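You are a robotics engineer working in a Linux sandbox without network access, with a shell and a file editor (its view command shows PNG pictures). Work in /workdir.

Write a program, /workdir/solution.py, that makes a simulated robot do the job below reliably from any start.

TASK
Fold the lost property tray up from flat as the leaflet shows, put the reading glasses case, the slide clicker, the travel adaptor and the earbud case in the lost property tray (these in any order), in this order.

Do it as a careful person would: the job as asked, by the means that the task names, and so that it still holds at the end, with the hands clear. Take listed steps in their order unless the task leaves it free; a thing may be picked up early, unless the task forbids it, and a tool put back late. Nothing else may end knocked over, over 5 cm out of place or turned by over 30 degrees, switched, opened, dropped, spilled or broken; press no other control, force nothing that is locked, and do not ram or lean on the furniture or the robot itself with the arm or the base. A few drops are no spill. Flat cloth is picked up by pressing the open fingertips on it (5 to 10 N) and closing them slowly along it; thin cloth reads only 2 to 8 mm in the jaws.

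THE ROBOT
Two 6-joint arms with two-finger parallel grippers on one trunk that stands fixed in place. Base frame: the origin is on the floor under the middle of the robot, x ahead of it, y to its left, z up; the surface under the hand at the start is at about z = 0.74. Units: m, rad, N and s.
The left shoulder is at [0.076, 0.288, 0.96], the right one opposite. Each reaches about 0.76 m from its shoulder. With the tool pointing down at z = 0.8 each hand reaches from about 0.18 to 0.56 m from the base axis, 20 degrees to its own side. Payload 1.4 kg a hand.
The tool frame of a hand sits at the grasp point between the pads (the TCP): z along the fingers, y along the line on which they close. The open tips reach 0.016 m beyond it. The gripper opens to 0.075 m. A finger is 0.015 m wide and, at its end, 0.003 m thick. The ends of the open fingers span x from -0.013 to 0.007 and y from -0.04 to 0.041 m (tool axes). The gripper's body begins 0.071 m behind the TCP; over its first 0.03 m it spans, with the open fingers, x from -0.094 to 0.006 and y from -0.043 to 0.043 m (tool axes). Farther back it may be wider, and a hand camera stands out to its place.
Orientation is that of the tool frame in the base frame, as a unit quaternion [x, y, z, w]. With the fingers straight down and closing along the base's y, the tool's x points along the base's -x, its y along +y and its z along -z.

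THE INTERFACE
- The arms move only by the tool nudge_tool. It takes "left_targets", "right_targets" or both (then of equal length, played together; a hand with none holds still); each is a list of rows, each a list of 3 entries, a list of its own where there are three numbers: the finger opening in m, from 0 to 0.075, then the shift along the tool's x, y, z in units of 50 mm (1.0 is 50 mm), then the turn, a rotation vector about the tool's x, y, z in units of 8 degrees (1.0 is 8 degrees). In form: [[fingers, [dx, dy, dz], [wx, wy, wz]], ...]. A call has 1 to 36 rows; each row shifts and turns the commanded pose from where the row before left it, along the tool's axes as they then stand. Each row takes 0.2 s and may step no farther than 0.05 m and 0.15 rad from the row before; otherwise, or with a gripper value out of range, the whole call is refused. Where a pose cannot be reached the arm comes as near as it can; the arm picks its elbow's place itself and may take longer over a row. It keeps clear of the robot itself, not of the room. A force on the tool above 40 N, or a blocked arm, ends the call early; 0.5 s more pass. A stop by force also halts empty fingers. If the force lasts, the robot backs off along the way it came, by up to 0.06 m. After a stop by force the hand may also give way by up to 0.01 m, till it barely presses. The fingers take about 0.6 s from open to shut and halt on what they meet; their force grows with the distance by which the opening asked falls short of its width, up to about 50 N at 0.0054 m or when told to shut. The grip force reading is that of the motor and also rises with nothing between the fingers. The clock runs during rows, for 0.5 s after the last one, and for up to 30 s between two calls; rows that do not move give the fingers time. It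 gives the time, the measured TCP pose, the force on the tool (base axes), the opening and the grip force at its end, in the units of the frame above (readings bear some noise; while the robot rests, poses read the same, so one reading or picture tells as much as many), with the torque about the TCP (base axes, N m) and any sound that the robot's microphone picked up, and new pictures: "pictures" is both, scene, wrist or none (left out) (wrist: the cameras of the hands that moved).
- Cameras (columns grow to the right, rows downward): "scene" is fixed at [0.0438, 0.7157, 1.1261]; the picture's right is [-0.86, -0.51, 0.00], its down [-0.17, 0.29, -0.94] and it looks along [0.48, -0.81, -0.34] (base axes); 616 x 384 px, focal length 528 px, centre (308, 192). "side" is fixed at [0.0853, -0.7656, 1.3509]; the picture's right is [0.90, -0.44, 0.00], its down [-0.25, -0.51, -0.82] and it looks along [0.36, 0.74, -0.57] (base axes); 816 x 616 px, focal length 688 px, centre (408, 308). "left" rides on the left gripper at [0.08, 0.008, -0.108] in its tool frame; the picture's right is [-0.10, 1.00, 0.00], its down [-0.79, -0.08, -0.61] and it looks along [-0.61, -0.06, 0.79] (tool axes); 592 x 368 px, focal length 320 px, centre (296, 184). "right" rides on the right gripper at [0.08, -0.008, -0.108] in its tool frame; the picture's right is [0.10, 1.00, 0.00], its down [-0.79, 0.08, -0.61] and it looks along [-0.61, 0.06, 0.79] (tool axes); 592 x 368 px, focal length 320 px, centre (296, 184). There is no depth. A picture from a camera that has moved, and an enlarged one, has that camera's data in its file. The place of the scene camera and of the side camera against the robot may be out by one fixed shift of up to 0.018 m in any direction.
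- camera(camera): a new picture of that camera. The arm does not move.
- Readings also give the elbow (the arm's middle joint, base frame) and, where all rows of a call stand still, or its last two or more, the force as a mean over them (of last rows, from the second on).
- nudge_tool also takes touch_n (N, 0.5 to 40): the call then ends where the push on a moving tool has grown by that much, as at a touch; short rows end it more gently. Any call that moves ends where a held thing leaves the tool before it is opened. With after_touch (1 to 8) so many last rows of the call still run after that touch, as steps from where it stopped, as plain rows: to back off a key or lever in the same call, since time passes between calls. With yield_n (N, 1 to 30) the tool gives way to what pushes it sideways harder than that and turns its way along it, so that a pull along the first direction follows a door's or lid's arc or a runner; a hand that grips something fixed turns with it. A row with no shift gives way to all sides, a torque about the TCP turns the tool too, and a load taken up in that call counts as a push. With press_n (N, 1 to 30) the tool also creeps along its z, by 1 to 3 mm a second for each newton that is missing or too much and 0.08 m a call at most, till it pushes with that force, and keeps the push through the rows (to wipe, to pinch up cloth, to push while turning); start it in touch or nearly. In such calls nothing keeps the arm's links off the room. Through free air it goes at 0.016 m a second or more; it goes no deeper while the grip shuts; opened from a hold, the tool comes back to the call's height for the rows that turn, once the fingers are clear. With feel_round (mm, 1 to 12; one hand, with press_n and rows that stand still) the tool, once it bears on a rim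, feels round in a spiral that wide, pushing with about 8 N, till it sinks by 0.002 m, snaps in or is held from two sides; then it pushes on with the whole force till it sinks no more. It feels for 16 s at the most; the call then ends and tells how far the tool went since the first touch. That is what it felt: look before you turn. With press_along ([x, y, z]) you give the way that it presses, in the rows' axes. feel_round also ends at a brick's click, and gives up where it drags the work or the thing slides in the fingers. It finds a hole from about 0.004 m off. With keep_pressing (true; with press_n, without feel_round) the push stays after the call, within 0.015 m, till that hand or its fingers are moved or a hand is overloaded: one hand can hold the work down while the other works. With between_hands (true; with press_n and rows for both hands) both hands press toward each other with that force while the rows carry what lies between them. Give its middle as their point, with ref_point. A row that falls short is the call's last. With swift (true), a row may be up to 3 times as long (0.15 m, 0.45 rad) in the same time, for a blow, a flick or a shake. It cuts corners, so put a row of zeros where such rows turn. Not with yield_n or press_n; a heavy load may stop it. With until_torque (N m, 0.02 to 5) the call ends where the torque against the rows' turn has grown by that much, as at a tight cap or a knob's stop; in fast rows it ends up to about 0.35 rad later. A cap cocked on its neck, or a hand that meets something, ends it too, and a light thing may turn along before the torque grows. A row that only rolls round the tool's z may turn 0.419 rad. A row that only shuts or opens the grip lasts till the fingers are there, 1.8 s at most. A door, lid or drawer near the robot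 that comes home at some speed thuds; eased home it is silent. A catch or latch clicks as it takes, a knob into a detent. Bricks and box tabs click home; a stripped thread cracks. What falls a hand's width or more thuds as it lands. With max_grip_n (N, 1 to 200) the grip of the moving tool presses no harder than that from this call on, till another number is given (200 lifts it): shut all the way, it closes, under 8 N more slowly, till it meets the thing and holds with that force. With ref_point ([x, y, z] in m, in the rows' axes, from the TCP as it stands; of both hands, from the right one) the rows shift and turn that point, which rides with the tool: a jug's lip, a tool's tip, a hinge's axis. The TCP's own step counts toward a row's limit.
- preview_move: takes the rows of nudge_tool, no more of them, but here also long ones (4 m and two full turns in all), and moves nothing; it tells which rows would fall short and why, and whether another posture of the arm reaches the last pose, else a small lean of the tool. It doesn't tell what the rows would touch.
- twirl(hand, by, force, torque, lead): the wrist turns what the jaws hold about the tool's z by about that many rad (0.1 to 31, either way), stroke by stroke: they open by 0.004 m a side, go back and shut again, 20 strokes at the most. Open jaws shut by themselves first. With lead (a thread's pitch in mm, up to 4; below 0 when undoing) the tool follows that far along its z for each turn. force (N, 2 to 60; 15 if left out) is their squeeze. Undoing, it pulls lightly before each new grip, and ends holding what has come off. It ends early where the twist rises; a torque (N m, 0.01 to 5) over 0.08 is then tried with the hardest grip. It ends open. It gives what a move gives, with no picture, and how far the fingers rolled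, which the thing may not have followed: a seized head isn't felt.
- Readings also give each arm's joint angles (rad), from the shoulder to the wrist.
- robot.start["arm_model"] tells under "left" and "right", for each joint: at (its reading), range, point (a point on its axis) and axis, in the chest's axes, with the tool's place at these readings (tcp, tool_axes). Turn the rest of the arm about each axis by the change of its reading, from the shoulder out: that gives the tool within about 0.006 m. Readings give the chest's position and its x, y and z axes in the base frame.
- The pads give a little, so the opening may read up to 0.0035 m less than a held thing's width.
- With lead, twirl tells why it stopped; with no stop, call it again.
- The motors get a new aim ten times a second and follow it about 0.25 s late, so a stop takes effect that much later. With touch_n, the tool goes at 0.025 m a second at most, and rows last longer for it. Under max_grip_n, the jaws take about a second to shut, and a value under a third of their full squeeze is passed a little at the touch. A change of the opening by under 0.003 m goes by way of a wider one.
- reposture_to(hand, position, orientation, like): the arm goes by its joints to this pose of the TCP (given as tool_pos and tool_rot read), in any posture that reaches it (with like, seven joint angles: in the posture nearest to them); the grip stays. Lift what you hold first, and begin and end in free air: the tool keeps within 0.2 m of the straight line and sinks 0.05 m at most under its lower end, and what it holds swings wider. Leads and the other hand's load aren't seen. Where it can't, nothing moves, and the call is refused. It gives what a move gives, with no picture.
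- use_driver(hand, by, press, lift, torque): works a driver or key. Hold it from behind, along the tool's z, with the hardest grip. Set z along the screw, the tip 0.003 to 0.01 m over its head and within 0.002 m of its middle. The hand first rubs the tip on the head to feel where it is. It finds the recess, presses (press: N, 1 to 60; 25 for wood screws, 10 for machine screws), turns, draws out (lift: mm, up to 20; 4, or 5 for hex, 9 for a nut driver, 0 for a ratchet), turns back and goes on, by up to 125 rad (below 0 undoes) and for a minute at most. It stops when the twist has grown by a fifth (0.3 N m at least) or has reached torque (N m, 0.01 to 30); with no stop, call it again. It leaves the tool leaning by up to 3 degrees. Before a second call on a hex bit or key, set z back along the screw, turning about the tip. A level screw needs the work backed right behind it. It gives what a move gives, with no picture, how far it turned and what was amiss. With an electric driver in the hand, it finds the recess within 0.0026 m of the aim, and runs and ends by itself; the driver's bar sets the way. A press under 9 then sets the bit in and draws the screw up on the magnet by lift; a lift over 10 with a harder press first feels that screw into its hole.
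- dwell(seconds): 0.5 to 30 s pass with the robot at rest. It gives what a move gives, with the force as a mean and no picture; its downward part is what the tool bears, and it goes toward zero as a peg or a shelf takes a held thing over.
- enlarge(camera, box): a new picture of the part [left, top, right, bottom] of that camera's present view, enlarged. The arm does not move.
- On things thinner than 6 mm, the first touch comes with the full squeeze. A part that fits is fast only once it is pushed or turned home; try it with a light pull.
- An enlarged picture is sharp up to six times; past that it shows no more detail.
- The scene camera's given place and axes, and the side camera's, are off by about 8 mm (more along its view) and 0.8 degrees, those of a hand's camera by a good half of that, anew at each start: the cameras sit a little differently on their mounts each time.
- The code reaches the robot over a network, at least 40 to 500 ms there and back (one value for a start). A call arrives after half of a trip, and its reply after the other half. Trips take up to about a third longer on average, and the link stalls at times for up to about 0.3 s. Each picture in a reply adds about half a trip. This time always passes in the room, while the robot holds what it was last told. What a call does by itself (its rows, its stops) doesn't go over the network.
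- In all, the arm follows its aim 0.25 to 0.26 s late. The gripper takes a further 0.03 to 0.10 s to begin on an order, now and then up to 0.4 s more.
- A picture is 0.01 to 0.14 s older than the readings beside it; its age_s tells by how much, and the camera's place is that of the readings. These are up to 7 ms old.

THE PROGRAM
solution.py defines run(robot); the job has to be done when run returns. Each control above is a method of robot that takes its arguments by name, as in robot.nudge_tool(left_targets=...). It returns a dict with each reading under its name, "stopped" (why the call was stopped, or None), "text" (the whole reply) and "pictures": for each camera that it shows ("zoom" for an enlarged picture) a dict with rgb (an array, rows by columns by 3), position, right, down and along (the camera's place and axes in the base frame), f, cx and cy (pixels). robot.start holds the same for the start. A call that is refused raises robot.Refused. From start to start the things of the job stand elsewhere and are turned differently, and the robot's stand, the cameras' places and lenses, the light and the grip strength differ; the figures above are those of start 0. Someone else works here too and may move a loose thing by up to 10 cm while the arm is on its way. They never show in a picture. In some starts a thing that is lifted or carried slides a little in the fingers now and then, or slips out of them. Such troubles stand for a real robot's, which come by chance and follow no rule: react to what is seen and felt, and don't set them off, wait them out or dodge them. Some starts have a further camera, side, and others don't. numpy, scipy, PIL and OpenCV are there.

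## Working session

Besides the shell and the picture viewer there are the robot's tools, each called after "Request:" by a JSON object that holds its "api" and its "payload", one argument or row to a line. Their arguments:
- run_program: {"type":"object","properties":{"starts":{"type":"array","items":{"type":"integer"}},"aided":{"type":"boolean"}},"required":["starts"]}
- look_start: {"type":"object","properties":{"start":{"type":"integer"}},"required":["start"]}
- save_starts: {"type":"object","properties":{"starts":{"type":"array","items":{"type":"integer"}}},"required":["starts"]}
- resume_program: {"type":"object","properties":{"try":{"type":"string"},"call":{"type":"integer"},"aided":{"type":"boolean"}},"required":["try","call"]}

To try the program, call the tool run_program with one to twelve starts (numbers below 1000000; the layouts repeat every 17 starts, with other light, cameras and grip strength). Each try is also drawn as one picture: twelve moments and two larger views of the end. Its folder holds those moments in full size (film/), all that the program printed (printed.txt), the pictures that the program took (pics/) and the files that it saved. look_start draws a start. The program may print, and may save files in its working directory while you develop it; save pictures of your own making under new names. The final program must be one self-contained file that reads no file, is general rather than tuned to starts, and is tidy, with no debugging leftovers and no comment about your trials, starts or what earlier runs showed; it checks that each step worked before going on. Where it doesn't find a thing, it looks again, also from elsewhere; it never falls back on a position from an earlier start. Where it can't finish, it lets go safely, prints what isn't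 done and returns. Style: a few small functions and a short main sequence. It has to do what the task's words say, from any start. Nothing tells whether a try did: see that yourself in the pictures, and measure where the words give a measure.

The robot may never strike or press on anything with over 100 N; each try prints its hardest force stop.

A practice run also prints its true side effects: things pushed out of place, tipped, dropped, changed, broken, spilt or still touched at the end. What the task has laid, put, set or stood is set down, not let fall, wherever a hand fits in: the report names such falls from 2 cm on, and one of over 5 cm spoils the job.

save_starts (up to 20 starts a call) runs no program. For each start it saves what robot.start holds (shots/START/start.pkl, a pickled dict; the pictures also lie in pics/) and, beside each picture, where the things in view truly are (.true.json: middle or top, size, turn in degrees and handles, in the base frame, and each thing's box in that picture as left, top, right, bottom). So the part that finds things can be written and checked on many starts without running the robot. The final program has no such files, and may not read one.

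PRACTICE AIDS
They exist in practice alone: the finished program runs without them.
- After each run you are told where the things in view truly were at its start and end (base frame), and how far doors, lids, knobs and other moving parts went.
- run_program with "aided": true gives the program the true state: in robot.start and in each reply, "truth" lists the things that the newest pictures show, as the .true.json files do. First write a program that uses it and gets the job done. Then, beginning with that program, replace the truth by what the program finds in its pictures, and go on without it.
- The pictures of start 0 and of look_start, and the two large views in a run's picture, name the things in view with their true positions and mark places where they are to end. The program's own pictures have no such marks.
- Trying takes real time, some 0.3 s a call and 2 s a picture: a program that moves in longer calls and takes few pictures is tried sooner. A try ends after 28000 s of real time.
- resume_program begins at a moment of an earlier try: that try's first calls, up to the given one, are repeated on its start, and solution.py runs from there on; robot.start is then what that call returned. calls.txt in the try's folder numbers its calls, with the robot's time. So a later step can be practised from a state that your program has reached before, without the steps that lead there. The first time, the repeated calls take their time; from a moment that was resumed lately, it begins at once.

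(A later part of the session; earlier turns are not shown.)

```bash
cd /workdir; cat dev/fold.py
```

```text
sin=lambda a:np.sin(np.radians(a)); cos=lambda a:np.cos(np.radians(a))
UP=np.array([0,0,1.])
def rise(g,A,dz,**kw): g.go({A:(A.goal[0]+[0,0,dz],A.goal[1],None)},**kw)
def tip(g,A,off):
    p,R=A.true(); return g.local(p+R@np.array(off))
class Edge:
    def __init__(s,g,A,hinge,out,key,pitch=0):
        s.pitch=rv([0,np.radians(pitch),0]); s.L=[]
        s.g,s.A,s.hinge,s.out,s.key=g,A,np.array([*hinge,0]),np.array([*out,0.]),key
        s.yaw=-90*A.side if out[0] else 0; s.inner=-np.sign(tool(s.yaw)[:,1]@s.out)
    def __call__(s,d,z,roll,gap,w=None,down=0,M=0,inw=0):
        return s.g.at(*(s.hinge-d*s.out+z*UP),tool(s.yaw,*roll*s.out[:2])@s.pitch,gap,(0.005,s.inner*(gap if w is None else w)/2,0.016),-inw*s.out-down*UP,M*np.cross(s.out,UP))
    def depth(s): return (s.hinge-tip(s.g,s.A,(0,s.inner*s.A.width/2,0.016)))@s.out
    def roll(s): return np.degrees(np.arcsin((s.A.true()[1]@s.pitch.T)[:,2]@Rz(s.g.pose[2])@s.out))
    def brief(s): return brief(s.g,s.A,s.key)
def B(P):
    A=P.A; return f"{ang(P.g,P.key):.0f}/{A.width*1e3:.0f}/{P.g.r[A.name+'_grip_force']:.0f}"
def step(P,w,**kw):
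    ok=P.g.go({P.A:w},**kw); anchor(P); return ok
def seize(P,rest,spans,d=0.008,N=21):
    """one fingertip against the crease, the other pad against the free edge"""
    g,A=P.g,P.A; flat=rest<4; r0=-4 if flat else 0; w0=min(0.075,spans[0]+0.018); z=0.018+0.053*sin(max(rest,0)); P.r=0; stops=g.stops
    g.swing({A:P(d,z+0.05,r0+5,w0)},max_grip_n=200); step(P,P(d,z,r0,w0),hold=1); g.settle([A]); step(P,P(d,0.008,r0,w0))
    step(P,P(d,0.004,r0,w0,down=8,M=-0.25*flat),step=0.01); step(P,lean(P,0,w0,N,0.016 if flat else 0.003))
    for span in spans:
        if g.stops>stops: return False
        ws=np.linspace(A.gap,span-0.0048,int((A.gap-span+0.0048)/0.0033)+1)[1:]
        step(P,[lean(P,0,w,N,0.22*w if flat else 0.003,w=w) for w in ws],hold=2,max_grip_n=10); P.L.append(B(P))
        if g.r[A.name+'_grip_force']>7: break
    step(P,lean(P,0,0,N,0.008 if flat else 0),hold=2,max_grip_n=11); P.L.append(B(P))
    return g.stops==stops and (rest>20 or A.width>spans[-1]-0.007)
def roll(P,top,least,stride=10,N=21):
    g,A=P.g,P.A; R=P.base[1]
    while P.r<top:
        rs=np.minimum(P.r+np.arange(2.5,stride+1,2.5),top); P.r=r=rs[-1]; P.base=P.base[0],R
        ok=step(P,[lean(P,k,0,N-min(k/4,9),-0.005-0.0002*k,1,w=A.width) for k in np.unique(rs)],ang=0.08,hold=1,max_grip_n=min(10+r/5,15+r/100)); P.L.append(B(P))
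        if not ok or A.width<least: return False
    return True
def release(P):
    g,A=P.g,P.A; anchor(P); r=max(P.roll(),0)
    step(P,lean(P,-r*0.3,0.075,min(12,-A.load[2]),w=0.07),ang=0.13,hold=1,max_grip_n=200); step(P,lean(P,-r*0.4,0.075,3))
    g.go({A:(A.goal[0]+[0,0,0.06],A.goal[1],0.075)}); print(P.key,A.name[0],*P.L); P.L=[]
def overfold(P,top):
    g,A=P.g,P.A
    for _ in range(5):
        if not 0.008<A.width<0.045: break
        step(P,lean(P,0,0,12,-0.005,w=max(A.width-0.006,0)),hold=2,max_grip_n=26); P.L.append('c'+B(P))
    if not 0.001<A.width<0.008: return release(P)
    P.L+=crease(P,P.roll(),top); g.go({A:P(0.02,0.012,-5,0.05)},hold=2,max_grip_n=200); rise(g,A,0.06); print(P.key,A.name[0],*P.L); P.L=[]
def crease(P,r,top):
    g,A=P.g,P.A
    L=[]
    while r<top:
        anchor(P); step=min(16,top-r); r+=step
        base=P.base[0]; P.base=base,P(0,0,r-step,0)[1]
        g.go({A:lean(P,step,0,12,-0.042-0.00035*r)},max_grip_n=200,ang=0.07); L.append(B(P))
    g.robot.dwell(seconds=15 if P.key=='F' else 30); L.append(B(P)); anchor(P); P.base=P.base[0],P(0,0,r,0)[1]
    g.go({A:[lean(P,10-r,0,8,-0.02),lean(P,-10-r,0,4)]}); L.append(B(P))
    return L
class Failed(Exception): pass
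def photo(g,A,w):
    g.swing({A:w},hold=2,pictures='wrist'); pic=g.shot(A); pic['err']=A.err; return pic
def overview(g,A,x=0):
    for dist,lean in((0.31,45),(0.29,38),(0.27,30),(0.24,22)):
        for yaw in(-90,-75,-60,-40):
            w=view(A,g.W(x,0.15*A.side,0.02),dist,g.pose[2]+yaw*A.side,lean)
            if A.joints(*w[:2],A.at,0.08) is not None: return photo(g,A,w)
    return photo(g,A,home(A))
def observe(g,pics,joints=(),guesses=((),)):
    miss,pose,ang=refine(pics,g.pose,g.ang,joints,guesses)[:3]
    if miss>0.07:
        m,p,a=refine(pics,coarse_blank(pics,g.ang),g.ang,joints,guesses,reaches=(45,30,18,9,4))[:3]; print('SEARCH',round(miss,3),round(m,3))
        if m<miss: miss,pose,ang=m,p,a
    g.pose,g.ang=pose,ang; keepshots(g,pics)
    return miss
def glance(P,joint,guesses):
    g,A=P.g,P.A; wide=overview(g,A,P.hinge[0]/2); observe(g,[wide],[joint],[(k,) for k in guesses]); rest=g.ang[joint]
    w=P(0.016,0.03+0.053*sin(max(rest,0)),0,0.075)
    if A.joints(*w[:2]) is None or rest>64: return rest
    g.swing({A:P(0.03,0.08,6,0.075)})
    miss=observe(g,[wide,photo(g,A,w)],[joint],[(rest,)]); rest=g.ang[joint]
    if DEBUG or abs(rest-ang(g,P.key))>5 or miss>0.04: print(f'  seen {rest:.1f}/{ang(g,P.key):.1f} miss {miss:.3f}',g.pose.round(3),state(g).split('|')[1][:15])
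    return rest
def finger(g,A,x,y,z,push=0):
    """the shut fingertips on a point of the tray, leant away from the shoulder as far as the reach asks"""
    p=g.W(x,y,z); way=(p-A.pts[1])[:2]; far=np.linalg.norm(way); tilt=np.clip(200*(far-0.38),0,35)*way/far
    R=tool(-15*A.side,tilt[0],tilt[1]-8*A.side); return p-R@[0,0,0.016],R,0.004,np.r_[0,0,-push,0,0,0]
def drag(g,target):
    """slides the tray under the fingertips of both hands"""
    start=g.pose.copy(); d=target-start; x=np.clip(0.42-start[0],-0.055,0); spot={A:(x,0.1*A.side) for A in g.arms}
    g.swing({A:finger(g,A,*spot[A],0.1) for A in g.arms},max_grip_n=200)
    g.go({A:[finger(g,A,*spot[A],0.012),finger(g,A,*spot[A],0.003,9)] for A in g.arms},step=0.02)
    spot={A:tip(g,A,(0,0,0.016)) for A in g.arms}; n=int(np.ceil(max(np.linalg.norm(d[:2])/0.025,abs(d[2])/8))); bias={A:np.zeros(6) for A in g.arms}
    for i in range(1,n+1):
        g.pose=start+d*i/n; follow(g,{A:finger(g,A,*spot[A],9) for A in g.arms},bias,0.005 if i==n else 0.012,8)
    g.go({A:(*A.true(),None) for A in g.arms}); g.go({A:(A.goal[0]+[0,0,0.09],A.goal[1],None) for A in g.arms}); g.swing({A:home(A) for A in g.arms})
def centre(g,A,x,slack=0.011):
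    for _ in range(3):
        target=np.array([x,np.clip(g.pose[1],-0.04,0.04),0])
        if (np.abs(target-g.pose)<[slack,0.02,5]).all(): return
        g.swing({A:home(A)}); drag(g,target); observe(g,[overview(g,A)]); print('drag',target,g.pose.round(3))
    if abs(target[0]-g.pose[0])>slack+0.003: raise Failed('drag')
def ear(g,A,a,top=152):
    b=A.side; key='e'+('F' if a>0 else 'N')+('L' if b>0 else 'R'); w=max(g.ang['wall',a],50); l=0.055; start=g.ang.get(('ear',a,b),0)
    def P(phi,gap,z=0.03,out=0):
        yaw=b*(90-phi) if a<0 else -b*(90-phi)
        return g.at(a*(0.0765+out-l*sin(phi)),b*(0.12+l*cos(phi)),z,tool(np.clip(yaw*b,-100,78)*b),gap)
    out=0.038*cos(w)/sin(w); g.swing({A:P(start,0.05,0.12,out)}); phi=start+8
    ok=g.go({A:P(start,0.05,0.03,out)},hold=1) and g.go({A:P(phi,0,0.03,out/2)},hold=4) and 0.001<A.width<0.007; L=[brief(g,A,key)]
    if ok:
        g.go({A:[P(p,0) for p in np.linspace(phi,top,9)[1:]]},ang=0.13); L.append(brief(g,A,key)); phi=88; g.ang['ear',a,b]=75
        g.go({A:[P(p,0) for p in(130,110,88)]},ang=0.13)
    g.go({A:P(phi,0.03,0.03,out/2)},hold=1); g.go({A:P(phi,0.03,0.11)})
    print(key,' '.join(L),'->',ang(g,key)); return ok
def follow(g,aims,bias,tol=0.0025,tries=3,cap=10):
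    """to the aims, pushing more or less till the hands are there; bias keeps the extra push"""
    for k in range(tries):
        was={A:A.true()[0] for A in aims}; g.go({A:(p,R,gap,load+bias[A]) for A,(p,R,gap,load) in aims.items()},step=0.015); done=True
        for A,w in aims.items():
            now=A.true()[0]; miss=w[0]-now; far=np.linalg.norm(miss); t,_,P,X=A.fk(A.q); J=np.cross(X,t-P).T
            if far<tol: continue
            gain=max(0.8,0.008/far) if np.linalg.norm(now-was[A])<0.0015 else 0.8; done=False
            bias[A][:3]=np.clip(bias[A][:3]+gain*np.linalg.solve(J/KP@J.T,miss),-cap,cap)
        if done: break
    if DEBUG: print('   follow',k,[(bias[A][:3].round(1).tolist(),((w[0]-A.true()[0])*1e3).round().tolist()) for A,w in aims.items()])
    return done
DEBUG=0
def look(g,A,joints,guesses):
    miss=observe(g,[overview(g,A)],joints,guesses); g.swing({A:home(A)})
    print('look',round(miss,3),g.pose.round(3),[round(g.ang[j]) for j in joints],state(g).split('|')[1][:15])
def anchor(P):
    p,R=P.A.true(); P.base=p+R@[0.005,P.inner*P.A.width/2,0.016],R; P.w=P.A.width
def lean(P,roll,gap,down,at=0,inw=0,w=None,shift=0):
    """from the anchored pose: rolled about the inner tip, pressing at a point that far outside it"""
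    out=Rz(P.g.pose[2])@P.out; axis=np.cross(out,UP); I,R0=P.base; R=rv(axis*np.radians(roll))@R0
    off=np.array([0.005,P.inner*(P.w if w is None else w)/2,0.016]); F=-inw*out-down*UP
    return I+shift*out-R@off,R,gap,np.r_[F,np.cross(R@off+at*out,F)]
PEEK=0
class Holder:
    """one hand's shut fingertips pressed on the tray's floor"""
    def __init__(s,g,B,x,y,n=19,R=None,side=0):
        s.g,s.B=g,B; H=lambda z,n=0:g.at(x,y,z,tool(0,12,-27*B.side) if R is None else R,0.002,push=(side*(n>5),0,-n)); s.load=H(0,n)[3]
        g.swing({B:H(0.1)},max_grip_n=200); g.go({B:H(0.018)}); g.go({B:H(0.004,3)},step=0.005); s.press()
    def press(s):
        if not s.B.load.any() or s.B.load[2]>s.load[2]+1: s.g.go({s.B:(*s.B.true(),None,s.load)})
    def leave(s):
        g,B=s.g,s.B; g.go({B:(*B.true(),None)}); rise(g,B,0.1)
class Flap:
    """poses of the outer fingertip at one flap, in mm outward from its crease and up from the table"""
    def __init__(s,holder,A,hinge,out,ks,pitch=0):
        s.holder,s.g,s.A,s.ks,s.pitch=holder,holder.g,A,ks,pitch; s.hinge,s.out=np.array([*hinge,0]),np.array([*out,0.]); s.axis=np.cross(s.out,UP)
        s.yaw=-90*A.side if out[0] else 0; s.outer=np.sign(tool(s.yaw)[:,1]@s.out); s.bias=np.zeros(6); s.dz=1.5; s.b=A.side; s.x=0.005*bool(out[0])
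    def __call__(s,u,z,lean,gap,inw=0,down=0,M=0):
        R=tool(s.yaw,*-lean*s.out[:2])@rv([0,-np.radians(s.pitch),0])
        p,R,gap,load=s.g.at(*(s.hinge+u/1e3*s.out+(z+s.dz)/1e3*UP),R,gap/1e3,(s.x,s.outer*gap/2e3,0.016),-inw*s.out-down*UP,M*s.axis)
        return p,R,gap,load+s.bias
    def tip(s):
        q=(tip(s.g,s.A,(s.x,s.outer*s.A.width/2,0.016))-s.hinge)*1e3; return q@s.out,q[2]-s.dz
    def log(s,k=''):
        g,A=s.g,s.A; g.note(g.robot.camera(camera='scene')) if PEEK else 0; u,z=s.tip(); f=Rz(-g.pose[2])@s.bias[:3]; lean=-np.degrees(np.arcsin((A.true()[1]@rv([0,np.radians(s.pitch),0]))[:,2]@Rz(g.pose[2])@s.out))
        d=g.local(np.array(g.truth['tray']['centre']))*1e3; e=s.ks[0][-1]
        print(f' {k} ({u:.0f},{z:.0f},{lean:.0f}) g{A.width*1e3:.0f} b({-f@s.out:.0f},{-f[2]:.0f})',*[round(ang(g,k)) for k in s.ks],'|',*[round(ang(g,k)) for k in('F','N','eF'+e,'eN'+e) if e in'LR' and ang(g,'F')>1],f'y{d@s.out:.0f}',f"{(g.truth['tray']['yaw']-g.pose[2])%180-90:.0f}")
    def go(s,*ways,tag='',**kw):
        s.holder.press(); ok=s.g.go({s.A:[s(*w) for w in ways]},**kw)
        if tag: s.log(tag)
        return ok
    def run(s,*ways,tol=0.004,tries=3,cap=4,log=1):
        """through the ways, pushing more or less till the hand is at each"""
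        A=s.A
        for w in ways:
            for _ in range(tries):
                was=A.true()[0]; s.go(w,step=0.015); now=A.true()[0]; miss=s(*w)[0]-now; far=np.linalg.norm(miss)
                if far<tol: break
                t,_,P,X=A.fk(A.q); J=np.cross(X,t-P).T; gain=max(0.8,0.008/far) if np.linalg.norm(now-was)<0.0015 else 0.8
                s.bias[:3]=np.clip(s.bias[:3]+gain*np.linalg.solve(J/KP@J.T,miss),-cap,cap)
            if log or w is ways[-1]: s.log(tuple(int(k) for k in w[:2]))
    def zoom(s,name): zoom(s.g,s.g.W(0,0.13*s.b,0.05),0.15,name,'side' if s.b<0 else 'scene')
def end_flap(holder,A): return Flap(holder,A,(0,0.1233*A.side),(0,A.side),[k+('L' if A.side>0 else 'R') for k in'oti'])
def arc(r,th,lean,gap,along,across): return r*cos(th),r*sin(th),lean,gap,along*cos(th)+across*sin(th),along*sin(th)-across*cos(th)
def land(E,r,lean,gap):
    E.g.swing({E.A:E(r+12,60,lean,gap)},max_grip_n=200); E.go((r+11,12,lean,gap)); E.go((r+10,0,lean,gap,0,3),(r+10,0,lean,gap,0,9),step=0.004); E.dz+=E.tip()[1]
def slide_in(E,r,H,lean,gap,tag='in'):
    E.go(*[(r,0,lean,gap,h,v) for h,v in((H,8),(H,8),(H+1,7),(H+1,5),(H+1,5),(H,3))],step=0.01,hold=1,tag=tag)
    return E.tip()[0]>r-15
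def lever(g,a,rest,top=54,H=5.5,lean=4):
    """holds one long wall down and lifts the blank by the other's edge"""
    A,B=g.arms[::a]; holder=Holder(g,B,-0.096*a,0.02*B.side,17,tool(-90*B.side,3*a)@rv([0,np.radians(-22 if a>0 else -32),0]))
    E=Flap(holder,A,(-0.0765*a,0.03*A.side),(a,0),['N','F'] if a>0 else['F','N'],28 if a>0 else 20); r=153+52.8*cos(rest); F=lambda th:0.5+0.03*th
    if rest<6: land(E,r,lean,65); ok=slide_in(E,r,H,lean,65)
    else: g.swing({A:E(r+14,60,lean,65)}); E.go((r+14,8,lean,65),(r+12,2,lean,65,0,3),step=0.015); E.go((r,2,lean,65,H-1,3),hold=2,tag='in'); ok=True
    for ths in((5,10,16),(24,32),(40,47,top)):
        ok=ok and E.go(*[arc(r-1-th/20,th,lean,65,H-th/100,F(th)) for th in ths],step=0.014,tag=ths[-1]) and np.hypot(*E.tip())>r-17
    if ok: E.go(*[arc(r-3,th,lean,65,2,0) for th in(44,34,26)],arc(r+22,20,lean,65,0,0),tag='back')
    u,z=E.tip(); E.go((u,z+20,lean,65),(max(u,170),z+50,lean,65)); holder.leave(); print(state(g))
def start_walls(g):
    keys=[('wall',-1),('wall',1)]; x=np.clip(g.pose[0],0.395,0.43); A=g.arms[int(g.pose[1]<0)]
    for _ in range(7):
        centre(g,A,x,0.015); near,far=[g.ang.get(k,0) for k in keys]
        if min(near,far)>10: return
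        a=1 if near<6 or near<far else -1
        lever(g,a,far if a>0 else near); g.swing({B:home(B) for B in g.arms}); look(g,A,keys,[(near,far),(18,far) if a>0 else(near,18)])
    raise Failed('levers')
def wall(g,A,a):
    P=Edge(g,A,(a*0.0765,0.095*A.side),(a,0),'F' if a>0 else 'N',-15 if a>0 else -25); x=0.39 if a>0 else 0.405
    for i in range(8):
        centre(g,A,x,0.015); rest=glance(P,('wall',a),(15,30,50,75)); top=62 if a>0 else 48
        if rest>64: print(P.key,'done',rest); return
        if abs(g.pose[0]-x)>0.02: continue
        while top>30 and A.joints(*P(0,0.003,top,0)[:2],load=P(0,0.003,top,0,0,14,0.7)[3]) is None: top-=2
        held=seize(P,rest,[0.0528*cos(rest)+0.001],N=19)
        if held: roll(P,top,0.044 if rest<17 else 0.02,16,19)
        overfold(P,top) if held and rest>27 else release(P)
    raise Failed('wall')
def ears(g):
    L,R=g.arms
    for A,B in((L,R),(R,L)):
        keys=[('ear',a,A.side) for a in(-1,1)]
        for _ in range(5):
            centre(g,A,0.405,0.02); look(g,A,keys,[(i,j) for i in(0,75) for j in(0,75)]); todo=[k for k in keys if g.ang[k]<62]
            if not todo: break
            stops=g.stops; holder=Holder(g,B,0,0.045*B.side,13)
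            for k in todo:
                if g.stops>stops or not ear(g,A,k[1]): break
            holder.leave(); g.swing({a:home(a) for a in g.arms})
        else: raise Failed('ears')
def lift_end(E,H=6.5,lean=4):
    land(E,116,lean,60)
    if not slide_in(E,109.7,H-0.5,lean,60): return False
    E.hinge=E.hinge+E.out*(E.tip()[0]-114.5)/1e3
    if not(E.go(arc(113,10,lean,60,H,1),arc(112,18,lean,60,H,1),step=0.01,tag=18) and np.hypot(*E.tip())>100): return False
    E.go(arc(109,28,lean,60,H,1),arc(103,33,lean,60,H,1),step=0.01,tag=35)
    E.go((66,57,lean,60,3,1),step=0.01,tag=47)
    E.go((84,46,15,60),(78,17,42,60),step=0.02,tag='under')
    E.go(arc(62,27,42,60,0,2),arc(59,46,34,60,0,2),step=0.012,tag=50)
    E.run(arc(57,68,22,60,0,1.5),(4,54,6,60,1.8),tries=2,cap=1.5,tol=0.003)
    E.bias[:]=0; E.go((30,62,lean,60),(62,75,lean,60),(70,118,lean,60),tag='back')
    return True
def roll_end(E,gap=54):
    g,A,b=E.g,E.A,E.b; E.pitch=10
    W=lambda u,z,H=0,V=0,gap=gap:(u,z,0,gap,H,V,V*gap/1e3)
    E.go(W(135,115),W(135,74),W(106,78),tag='round')
    E.go(W(70,88,0.7),W(41,87,1.3,0.7),step=0.015,tag=35)
    E.run(W(21,78,1.3,1.5),W(9,62,0.5,3),tries=2,tol=0.003,cap=2)
    if b<0: E.zoom('over')
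    E.run(W(6,45,0,4,52),W(5,32,0,4,46),W(4,15,0,4,43),tries=2,cap=3)
    E.go(W(4,3,0,5,42),hold=2,step=0.01,tag='floor')
    if b<0: E.zoom('down')
    if E.tip()[1]<14:
        for a,c in((42,30),(30,22),(22,14)): E.go(*[(3,3,0,k,0,3,0.25) for k in np.arange(a-4,c-1,-4)],hold=1,tag=c)
        for _ in range(3):
            if E.go((2,3,0,0,0,3,0.2),hold=4,tag='pinch'): break
        E.bias[:]=0; E.go((2,6,0,0),(12,8,0,30),hold=2,tag='open')
    E.bias[:]=0; E.go((12,120,0,A.gap*1e3),hold=1,tag='off'); E.zoom('done')
def end(g,A,B):
    Hd=Holder(g,B,0,0.045*B.side,16)
    for _ in range(3):
        E=end_flap(Hd,A)
        if lift_end(E): roll_end(E); break
        E.bias[:]=0; u,z=E.tip(); E.go((u,z+20,4,60),(u,z+50,4,60))
    Hd.leave(); g.swing({a:home(a) for a in g.arms}); print(state(g))
```

```bash
cd /workdir; cat dev/core.py
```

```text
DOWN=np.diag([-1.,1,-1]); JOINTS=[0,1,3,4,5,6]
SAG=np.radians([0,0.1,0.05,0.75,1.0,0]); LAG=np.radians([0.14,0.28,0.15,0.25,0.18,0.24])
def turn(axis,a):
    x,y,z=axis; K=np.array([[0,-z,y],[z,0,-x],[-y,x,0]]); return np.eye(3)+np.sin(a)*K+(1-np.cos(a))*K@K
def rotvec(R): return Rot.from_matrix(R).as_rotvec()
def tool(yaw=0,tx=0,ty=0):
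    """fingers down, camera looking along yaw, then leant so that the fingers point tx, ty degrees along x, y"""
    return rv(np.radians([ty,-tx,0]))@Rz(yaw)@DOWN
KP=np.array([76,76,76,10.5,10.5,11.]); FLEX=np.radians([0.1,0.1,0.05,0.75,1.0,0.5]); NOLOAD=np.zeros(6)
class Unreachable(Exception): pass
class Arm:
    def __init__(s,name,start):
        m=start['arm_model'][name]; s.name=name; s.side=1 if name=='left' else -1
        chest=np.array(start['chest position'])
        s.at=np.array(m['at'])[JOINTS]; s.lo,s.hi=np.array(m['range'])[JOINTS].T
        s.pts=np.array(m['point'])[JOINTS]+chest; ax=np.array(m['axis'])[JOINTS]; s.ax=ax/np.linalg.norm(ax,axis=1)[:,None]
        s.tcp=np.array(m['tcp'])+chest; s.axes=Rot.from_matrix(np.array(m['tool_axes']).T).as_matrix()
        s.err=np.zeros(12); s.read(start); s.gap=min(0.075,s.width); s.sync()
    def fk(s,q):
        R,t,P,A=np.eye(3),np.zeros(3),[],[]
        for p,a,d in zip(s.pts,s.ax,q-s.at):
            P.append(R@p+t); A.append(R@a); r=turn(a,d); t=t+R@(p-r@p); R=R@r
        return R@s.tcp+t,R@s.axes,np.array(P),np.array(A)
    def ik(s,p,R,q):
        for _ in range(30):
            a,B,P,A=s.fk(q); e=np.r_[p-a,0.2*rotvec(R@B.T)]
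            if e@e<1e-10: return q
            Jm=np.vstack([np.cross(A,a-P).T,0.2*A.T]); d=np.linalg.solve(Jm.T@Jm+1e-5*np.eye(6),Jm.T@e)
            q=q+d*min(1,0.4/np.abs(d).max())
        return None
    def sag(s,q):
        p,R,P,A=s.fk(q); tau=np.zeros(6)
        for c,m,j in(((P[1]+P[2])/2,1.4,2),((P[2]+P[3])/2,1.0,3),(P[4],0.8,4),(p+R@[-0.044,0,-0.11],0.9,6)):
            tau[:j]+=(A[:j]*np.cross(c-P[:j],[0,0,-9.8*m])).sum(1)
        return SAG*tau
    def read(s,r):
        n=s.name; s.seen=np.array(r[n+'_tool_pos']),Rot.from_quat(r[n+'_tool_rot']).as_matrix()
        q=np.array(r[n+'_joint angles'])[JOINTS]; k=s.ik(*s.seen,q); s.q=q if k is None else k
        s.width=r[n+'_finger_gap']; s.force=np.array(r[n+'_wrist_force'])
    def true(s):
        return s.fk(s.q+s.sag(s.q)+s.err[:6]-FLEX*KP*(s.qc+s.trim-s.q)*s.load.any())[:2]
    def sync(s): s.cmd=s.seen; s.qc=s.q; s.trim=np.zeros(6); s.load=NOLOAD; s.goal=s.true()
    def torques(s,q,load):
        p,R,P,A=s.fk(q); return np.cross(A,p-P)@load[:3]+A@load[3:]
    def fine(s,path):
        """the joint path in steps that fit a row"""
        out,last,pose=[],s.qc,s.cmd
        for q,gap in path:
            for n in range(1,99):
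                Q=[last+(q-last)*i/n for i in range(1,n+1)]; F=[pose]+[s.fk(k+s.trim) for k in Q]
                if all(np.linalg.norm(a[0]-b[0])<0.045 and np.linalg.norm(rotvec(a[1].T@b[1]))<0.14 for a,b in zip(F,F[1:])): break
            out+=[(k,gap) for k in Q]; last,pose=q,F[-1]
        return out
    def joints(s,p,R,q=None,margin=0.02,load=NOLOAD):
        q=s.ik(p,R,s.qc if q is None else q)
        if q is None: return None
        q=q-s.err[:6]-s.sag(q)+(1/KP+FLEX)*s.torques(q,load)
        return q if (q>s.lo+margin).all() and (q<s.hi-margin).all() else None
    def nearest(s,p,R,q,load=NOLOAD):
        """the joints that come nearest to a pose out of reach"""
        lo,hi=s.lo+0.06,s.hi-0.06; q=np.clip(q+s.err[:6]+s.sag(q),lo,hi)
        for _ in range(40):
            a,B,P,A=s.fk(q); e=np.r_[p-a,0.06*rotvec(R@B.T)]; J=np.vstack([np.cross(A,a-P).T,0.06*A.T]); pull=J.T@e
            J[:,((q<=lo)&(pull<0))|((q>=hi)&(pull>0))]=0; q=np.clip(q+np.linalg.solve(J.T@J+3e-4*np.eye(6),J.T@e),lo,hi)
        if np.linalg.norm(e)>0.025: raise Unreachable(f'the {s.name} hand cannot reach {np.round(p,3)}')
        print('NEAR',where(),(e*1e3).round()) if np.linalg.norm(e)>0.004 else 0
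        return np.clip(q-s.err[:6]-s.sag(q)+(1/KP+FLEX)*s.torques(q,load),s.lo+0.02,s.hi-0.02)
def between(a,b,f): return a[0]+f*(b[0]-a[0]),rv(f*rotvec(b[1]@a[1].T))@a[1]
STIFF=[]
class Rig:
    def __init__(s,robot):
        s.robot=robot; s.r=robot.start; s.left,s.right=s.arms=[Arm(n,robot.start) for n in('left','right')]
        s.pose=None; s.stops=0; s.ang={}; s.truth={}; s.note(s.r)
    def note(s,r):
        for t in r.get('truth',[]): s.truth[t['name'].replace('lost property tray','').strip() or 'tray']=t
    def W(s,x,y,z): return np.array([s.pose[0],s.pose[1],TABLE])+Rz(s.pose[2])@[x,y,z]
    def local(s,p): return Rz(-s.pose[2])@(p-[s.pose[0],s.pose[1],TABLE])
    def at(s,x,y,z,R,gap=None,off=(0,0,0.016),push=(0,0,0),twist=(0,0,0)):
        T=Rz(s.pose[2]); R=T@R; F=T@push; return s.W(x,y,z)-R@off,R,gap,np.r_[F,T@twist+np.cross(R@off,F)]
    def path(s,arm,ways,step,ang):
        a,g,q,la,out=arm.goal,arm.gap,arm.qc,arm.load,[]
        for w in ways:
            b=(a[0] if w[0] is None else np.array(w[0],float),a[1] if w[1] is None else w[1]); gg=g if w[2] is None else w[2]
            lb=w[3] if len(w)>3 else NOLOAD
            n=max(1,int(np.ceil(max(np.linalg.norm(lb-la)/3.5,np.linalg.norm(lb[3:]-la[3:])/0.4,np.linalg.norm(b[0]-a[0])/step,np.linalg.norm(rotvec(b[1]@a[1].T))/ang))))
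            for i in range(1,n+1):
                aim,load=between(a,b,i/n),la+(lb-la)*i/n; k=arm.joints(*aim,q,load=load); q=arm.nearest(*aim,q,load) if k is None else k
                out.append((q,gg))
            a,g,la=b,gg,lb
        return out,(a,la)
    def play(s,paths,hold=0,**kw):
        paths={a:a.fine(p) for a,p in paths.items()}; n=max(map(len,paths.values()))+hold; rows={}
        for arm,path in paths.items():
            rows[arm]=[]
            for q,g in path+path[-1:]*(n-len(path)):
                p,R=arm.cmd; arm.cmd=arm.fk(q+arm.trim)[:2]; arm.qc=q; arm.gap=g
                rows[arm].append([float(np.clip(g,0,0.075)),(R.T@(arm.cmd[0]-p)/0.05).round(6).tolist(),(rotvec(R.T@arm.cmd[1])/np.radians(8)).round(6).tolist()])
        pics=kw.pop('pictures','none')
        for i in range(0,n,36):
            before=[a.force.round().astype(int).tolist() for a in s.arms]; q0={a:a.q for a in s.arms}
            s.r=s.robot.nudge_tool(**{a.name+'_targets':r[i:i+36] for a,r in rows.items()},pictures=pics if i+36>=n else 'none',**kw); s.note(s.r)
            for a in s.arms: a.read(s.r); STIFF.append(np.r_[a.qc+a.trim-a.q,a.torques(a.q,np.r_[a.force,s.r[a.name+'_wrist_torque']])])
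            short=[k for k in s.r if 'out of reach' in k or 'short' in k]
            for k in s.r:
                if 'sound' in k or 'heard' in k: print('SOUND',k,s.r[k])
            if s.r['stopped'] or short:
                print('STOP',(s.r['stopped'] or '').split('): ')[-1][:22],where(),before,(s.r['stopped'] or '')[:0]+s.r['text'][s.r['text'].find('row'):][:12],*[s.r[k].split(':')[1][:34] for k in short])
                if 'blocked (hand' in (s.r['stopped'] or ''):
                    w=s.r['stopped'].split(); a=s.left if 'left' in w[4] else s.right; k=paths[a][min(i+int(w[3])-1,len(paths[a])-1)][0] if a in paths else a.qc; A,B=a.fk(k),a.fk(q0[a])
                    print('  LAG',round(np.linalg.norm(A[0]-B[0])*1e3),np.degrees(np.linalg.norm(rotvec(A[1].T@B[1]))).round(1),np.degrees(k-q0[a]).round())
                for a in s.arms: a.sync()
                s.stops+=1
                return False
        return True
    def go(s,plans,step=0.03,ang=0.11,**kw):
        paths={}; goals={}
        for arm,w in plans.items(): paths[arm],goals[arm]=s.path(arm,[w] if isinstance(w,tuple) else w,step,ang)
        for arm in goals: arm.goal,arm.load=goals[arm]
        return s.play(paths,**kw)
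    def swing(s,plans,**kw):
        """by the joints, through free air"""
        paths={}
        for arm,(p,R,g,*_) in plans.items():
            q=arm.joints(p,R)
            if q is None: q=arm.nearest(p,R,arm.qc)
            arm.trim=np.zeros(6); arm.load=NOLOAD; g=arm.gap if g is None else g
            paths[arm]=[(q,g)]; arm.goal=np.array(p,float),R
        return s.play(paths,**kw)
    def settle(s,arms,tol=0.001,tries=3):
        for _ in range(tries):
            todo=[a for a in arms if np.linalg.norm(a.fk(a.q)[0]-a.fk(a.qc)[0])>tol]
            if not todo: break
            for a in todo: a.trim=np.clip(a.trim+a.qc-a.q,-0.012,0.012)
            s.play({a:[(a.qc,a.gap)] for a in todo})
    def shot(s,arm):
        r=s.r if arm.name in s.r.get('pictures',{}) else s.robot.camera(camera=arm.name); s.note(r)
        pic=r['pictures'][arm.name]; pic.update(arm=arm,q=arm.q,gap=arm.width,sag=arm.sag(arm.q),tool=arm.fk(arm.q)[:2]); return pic
def hand_cam(pic,err,slack=np.zeros(6)):
    """the true tool pose and camera pose of a hand's picture"""
    p0,R0=pic['tool']; c,C=cam_of(pic); p,R=pic['arm'].fk(pic['q']+pic['sag']+err[:6]+slack)[:2]
    return (p,R),(p+R@(R0.T@(c-p0)+err[6:9]),R@rv(err[9:])@R0.T@C)
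def find_tip(rgb,uv,w=45):
    x0,y0=int(uv[0]-w),int(uv[1]-w); v=rgb[y0:y0+2*w+15,x0:x0+2*w].max(2).astype(np.float32)
    v=cv2.resize(v,None,fx=3,fy=3,interpolation=cv2.INTER_LINEAR)
    n,lab=cv2.connectedComponents((v<62).astype(np.uint8)); low=lab[-1][lab[-1]>0]
    if not len(low): return None
    ys,xs=np.nonzero(lab==np.bincount(low).argmax()); top=ys.min()
    if top<9 or top>len(v)-30 or np.ptp(xs[ys<top+24])>45: return None
    cx=int(xs[ys<top+9].mean()); col=v[top-9:top+15,cx]; mid=(col[0]+col[-1])/2
    y=top-9+np.interp(-mid,-np.minimum.accumulate(col),np.arange(24))
    return np.array([x0+(xs[(ys>y+3)&(ys<y+9)].mean()-1)/3,y0+(y-1)/3])
def tip_marks(pics):
    out=[]
    for sg in(1,-1):
        P=np.array([0.0055,sg*(pics[0]['gap']/2+0.0015),0.0155]); p,R=pics[0]['tool']
        T=find_tip(np.percentile([k['rgb'] for k in pics],65,axis=0),proj(pics[0],cam_of(pics[0]),p+R@P))
        if T is not None and np.isfinite(T).all(): out.append((P,T))
    return out
def coarse_blank(pics,ang={},cams=None):
    cell=0.005; X,Y=np.meshgrid(np.arange(0,0.95,cell),np.arange(-0.65,0.65,cell),indexing='ij')
    Rs,ts=frames(np.zeros(3),ang); polys=[PANELS[k][3]@R.T+t for k,R,t in zip(NAMES,Rs,ts)]
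    P=np.stack([X,Y,0*X+np.vstack(polys)[:,2].mean()*0.6+0.4*TABLE],-1); vote=np.zeros(X.shape,np.float32)
    for pic in pics:
        card,table=classify(pic)[:2]; cam=hand_cam(pic,pic['err'])[1] if 'err' in pic else cam_of(pic); uv=proj(pic,cam,P).astype(np.float32)
        vote+=cv2.remap(card.astype(np.float32)-table,uv[...,0],uv[...,1],cv2.INTER_LINEAR)*((P-cam[0])@cam[1][:,2]>0.05)
    best=(-1e9,)
    for psi in range(-90,90,2):
        m=np.zeros((121,121),np.uint8)
        for k in polys: cv2.fillPoly(m,[((k@Rz(psi).T)[:,1::-1]/cell+60).round().astype(np.int32)],1)
        t=2*m.astype(np.float32)-cv2.dilate(m,np.ones((13,13),np.uint8))
        _,v,_,(j,i)=cv2.minMaxLoc(cv2.filter2D(vote,-1,t,borderType=cv2.BORDER_CONSTANT)); best=max(best,(v,X[i,j],Y[i,j],psi))
    return np.array(best[1:],float)
ERR_SD=np.r_[.008,.015,.015,.05,.035,.035,[.005]*3,[.009]*3]; SLACK_SD=np.radians([.15,.1,.1,.3,.3,.25])
def calibrate(g,pics):
    marks={a:tip_marks([p for p in pics if p['arm'] is a]) for a in g.arms}
    def part(x,p): i=3+12*g.arms.index(p['arm']); return x[i:i+12]
    def model(x):
        return (*frames(x[:3],{}),[hand_cam(p,part(x,p),x[27+6*i:33+6*i] if len(x)>27 else 0)[1] for i,p in enumerate(pics)])
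    def extra(x):
        out=[]
        for a in g.arms:
            p=next(k for k in pics if k['arm'] is a); (t,R),cam=hand_cam(p,part(x,p))
            out+=[(proj(p,cam,t+R@P)-uv)/0.7 for P,uv in marks[a]]
        return np.concatenate(out+[[]])
    sd=np.r_[.02,.02,4,ERR_SD,ERR_SD]; x0=np.r_[g.pose,np.zeros(24)]
    x,info=fit(pics,model,x0,sd,(45,45,30,20,12),extra=extra)
    pad=np.zeros(6*len(pics))
    x,info=fit(pics,model,np.r_[x,pad],np.r_[sd,np.tile(SLACK_SD,len(pics))],(8,4),np.r_[x0,pad],extra)
    g.pose=x[:3]
    for i,a in enumerate(g.arms): a.err=x[3+12*i:15+12*i]; a.goal=a.true()
    print('CAL',g.pose,info['inl'],info['tot'],round(info['rms'],2),[len(m) for m in marks.values()])
    learn_looks(g.arms,pics,*model(x))
def learn_looks(arms,pics,Rs,ts,cams):
    """the card's tint in each hand's camera, and the part of its picture that the open gripper fills"""
    for a in arms:
        mine=[(p,c) for p,c in zip(pics,cams) if p['arm'] is a]
        a.tint=np.median(np.concatenate([np.dstack(tints(p['rgb'])[:2])[(cover(p,c,Rs,ts)>0)&classify(p)[0]] for p,c in mine]),axis=0)
        a.blind=cv2.dilate((np.max([tints(p['rgb'])[2] for p,_ in mine],axis=0)<100).astype(np.uint8),np.ones((9,9),np.uint8))>0
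def view(arm,target,dist,yaw,lean):
    """tool pose whose camera, lean degrees off straight down, has target in the clear part of its picture"""
    R=Rz(yaw)@rv([0,np.radians(20-lean),0])@DOWN
    return np.array(target)-R@(np.array([0.08,0,-0.108])+dist*np.array([-np.sin(0.35),0,np.cos(0.35)])),R,0.075
def home(arm): return np.array([0.27,0.3*arm.side,0.96]),DOWN,0.075
def reachable_view(arm,target,dist,yaw,leans):
    for d in(dist,dist-0.03,dist-0.06):
        for lean in leans:
            v=view(arm,target,d,yaw,lean)
            if v[0][2]>TABLE+0.1 and v[0][0]>0.17 and arm.joints(*v[:2],arm.at,0.08) is not None: return v
def survey(g):
    g.pose=coarse_blank(list(g.robot.start['pictures'].values()))
    g.swing({a:home(a) for a in g.arms}); pics=[]
    for a in g.arms:
        for x,y,dist,yaw in((0,0.13,0.34,-5),(0,0.05,0.33,-45),(0,0.1,0.3,-85),(-0.03,0.17,0.26,-45),(0.04,0.17,0.26,10)):
            v=reachable_view(a,g.W(x,y*a.side,0),dist,yaw*a.side,(10,20,30,40,50))
            if v: g.swing({a:v},hold=2,pictures='wrist'); pics.append(g.shot(a))
        g.swing({a:home(a)})
    g.calpics=pics
    return calibrate(g,pics)
```

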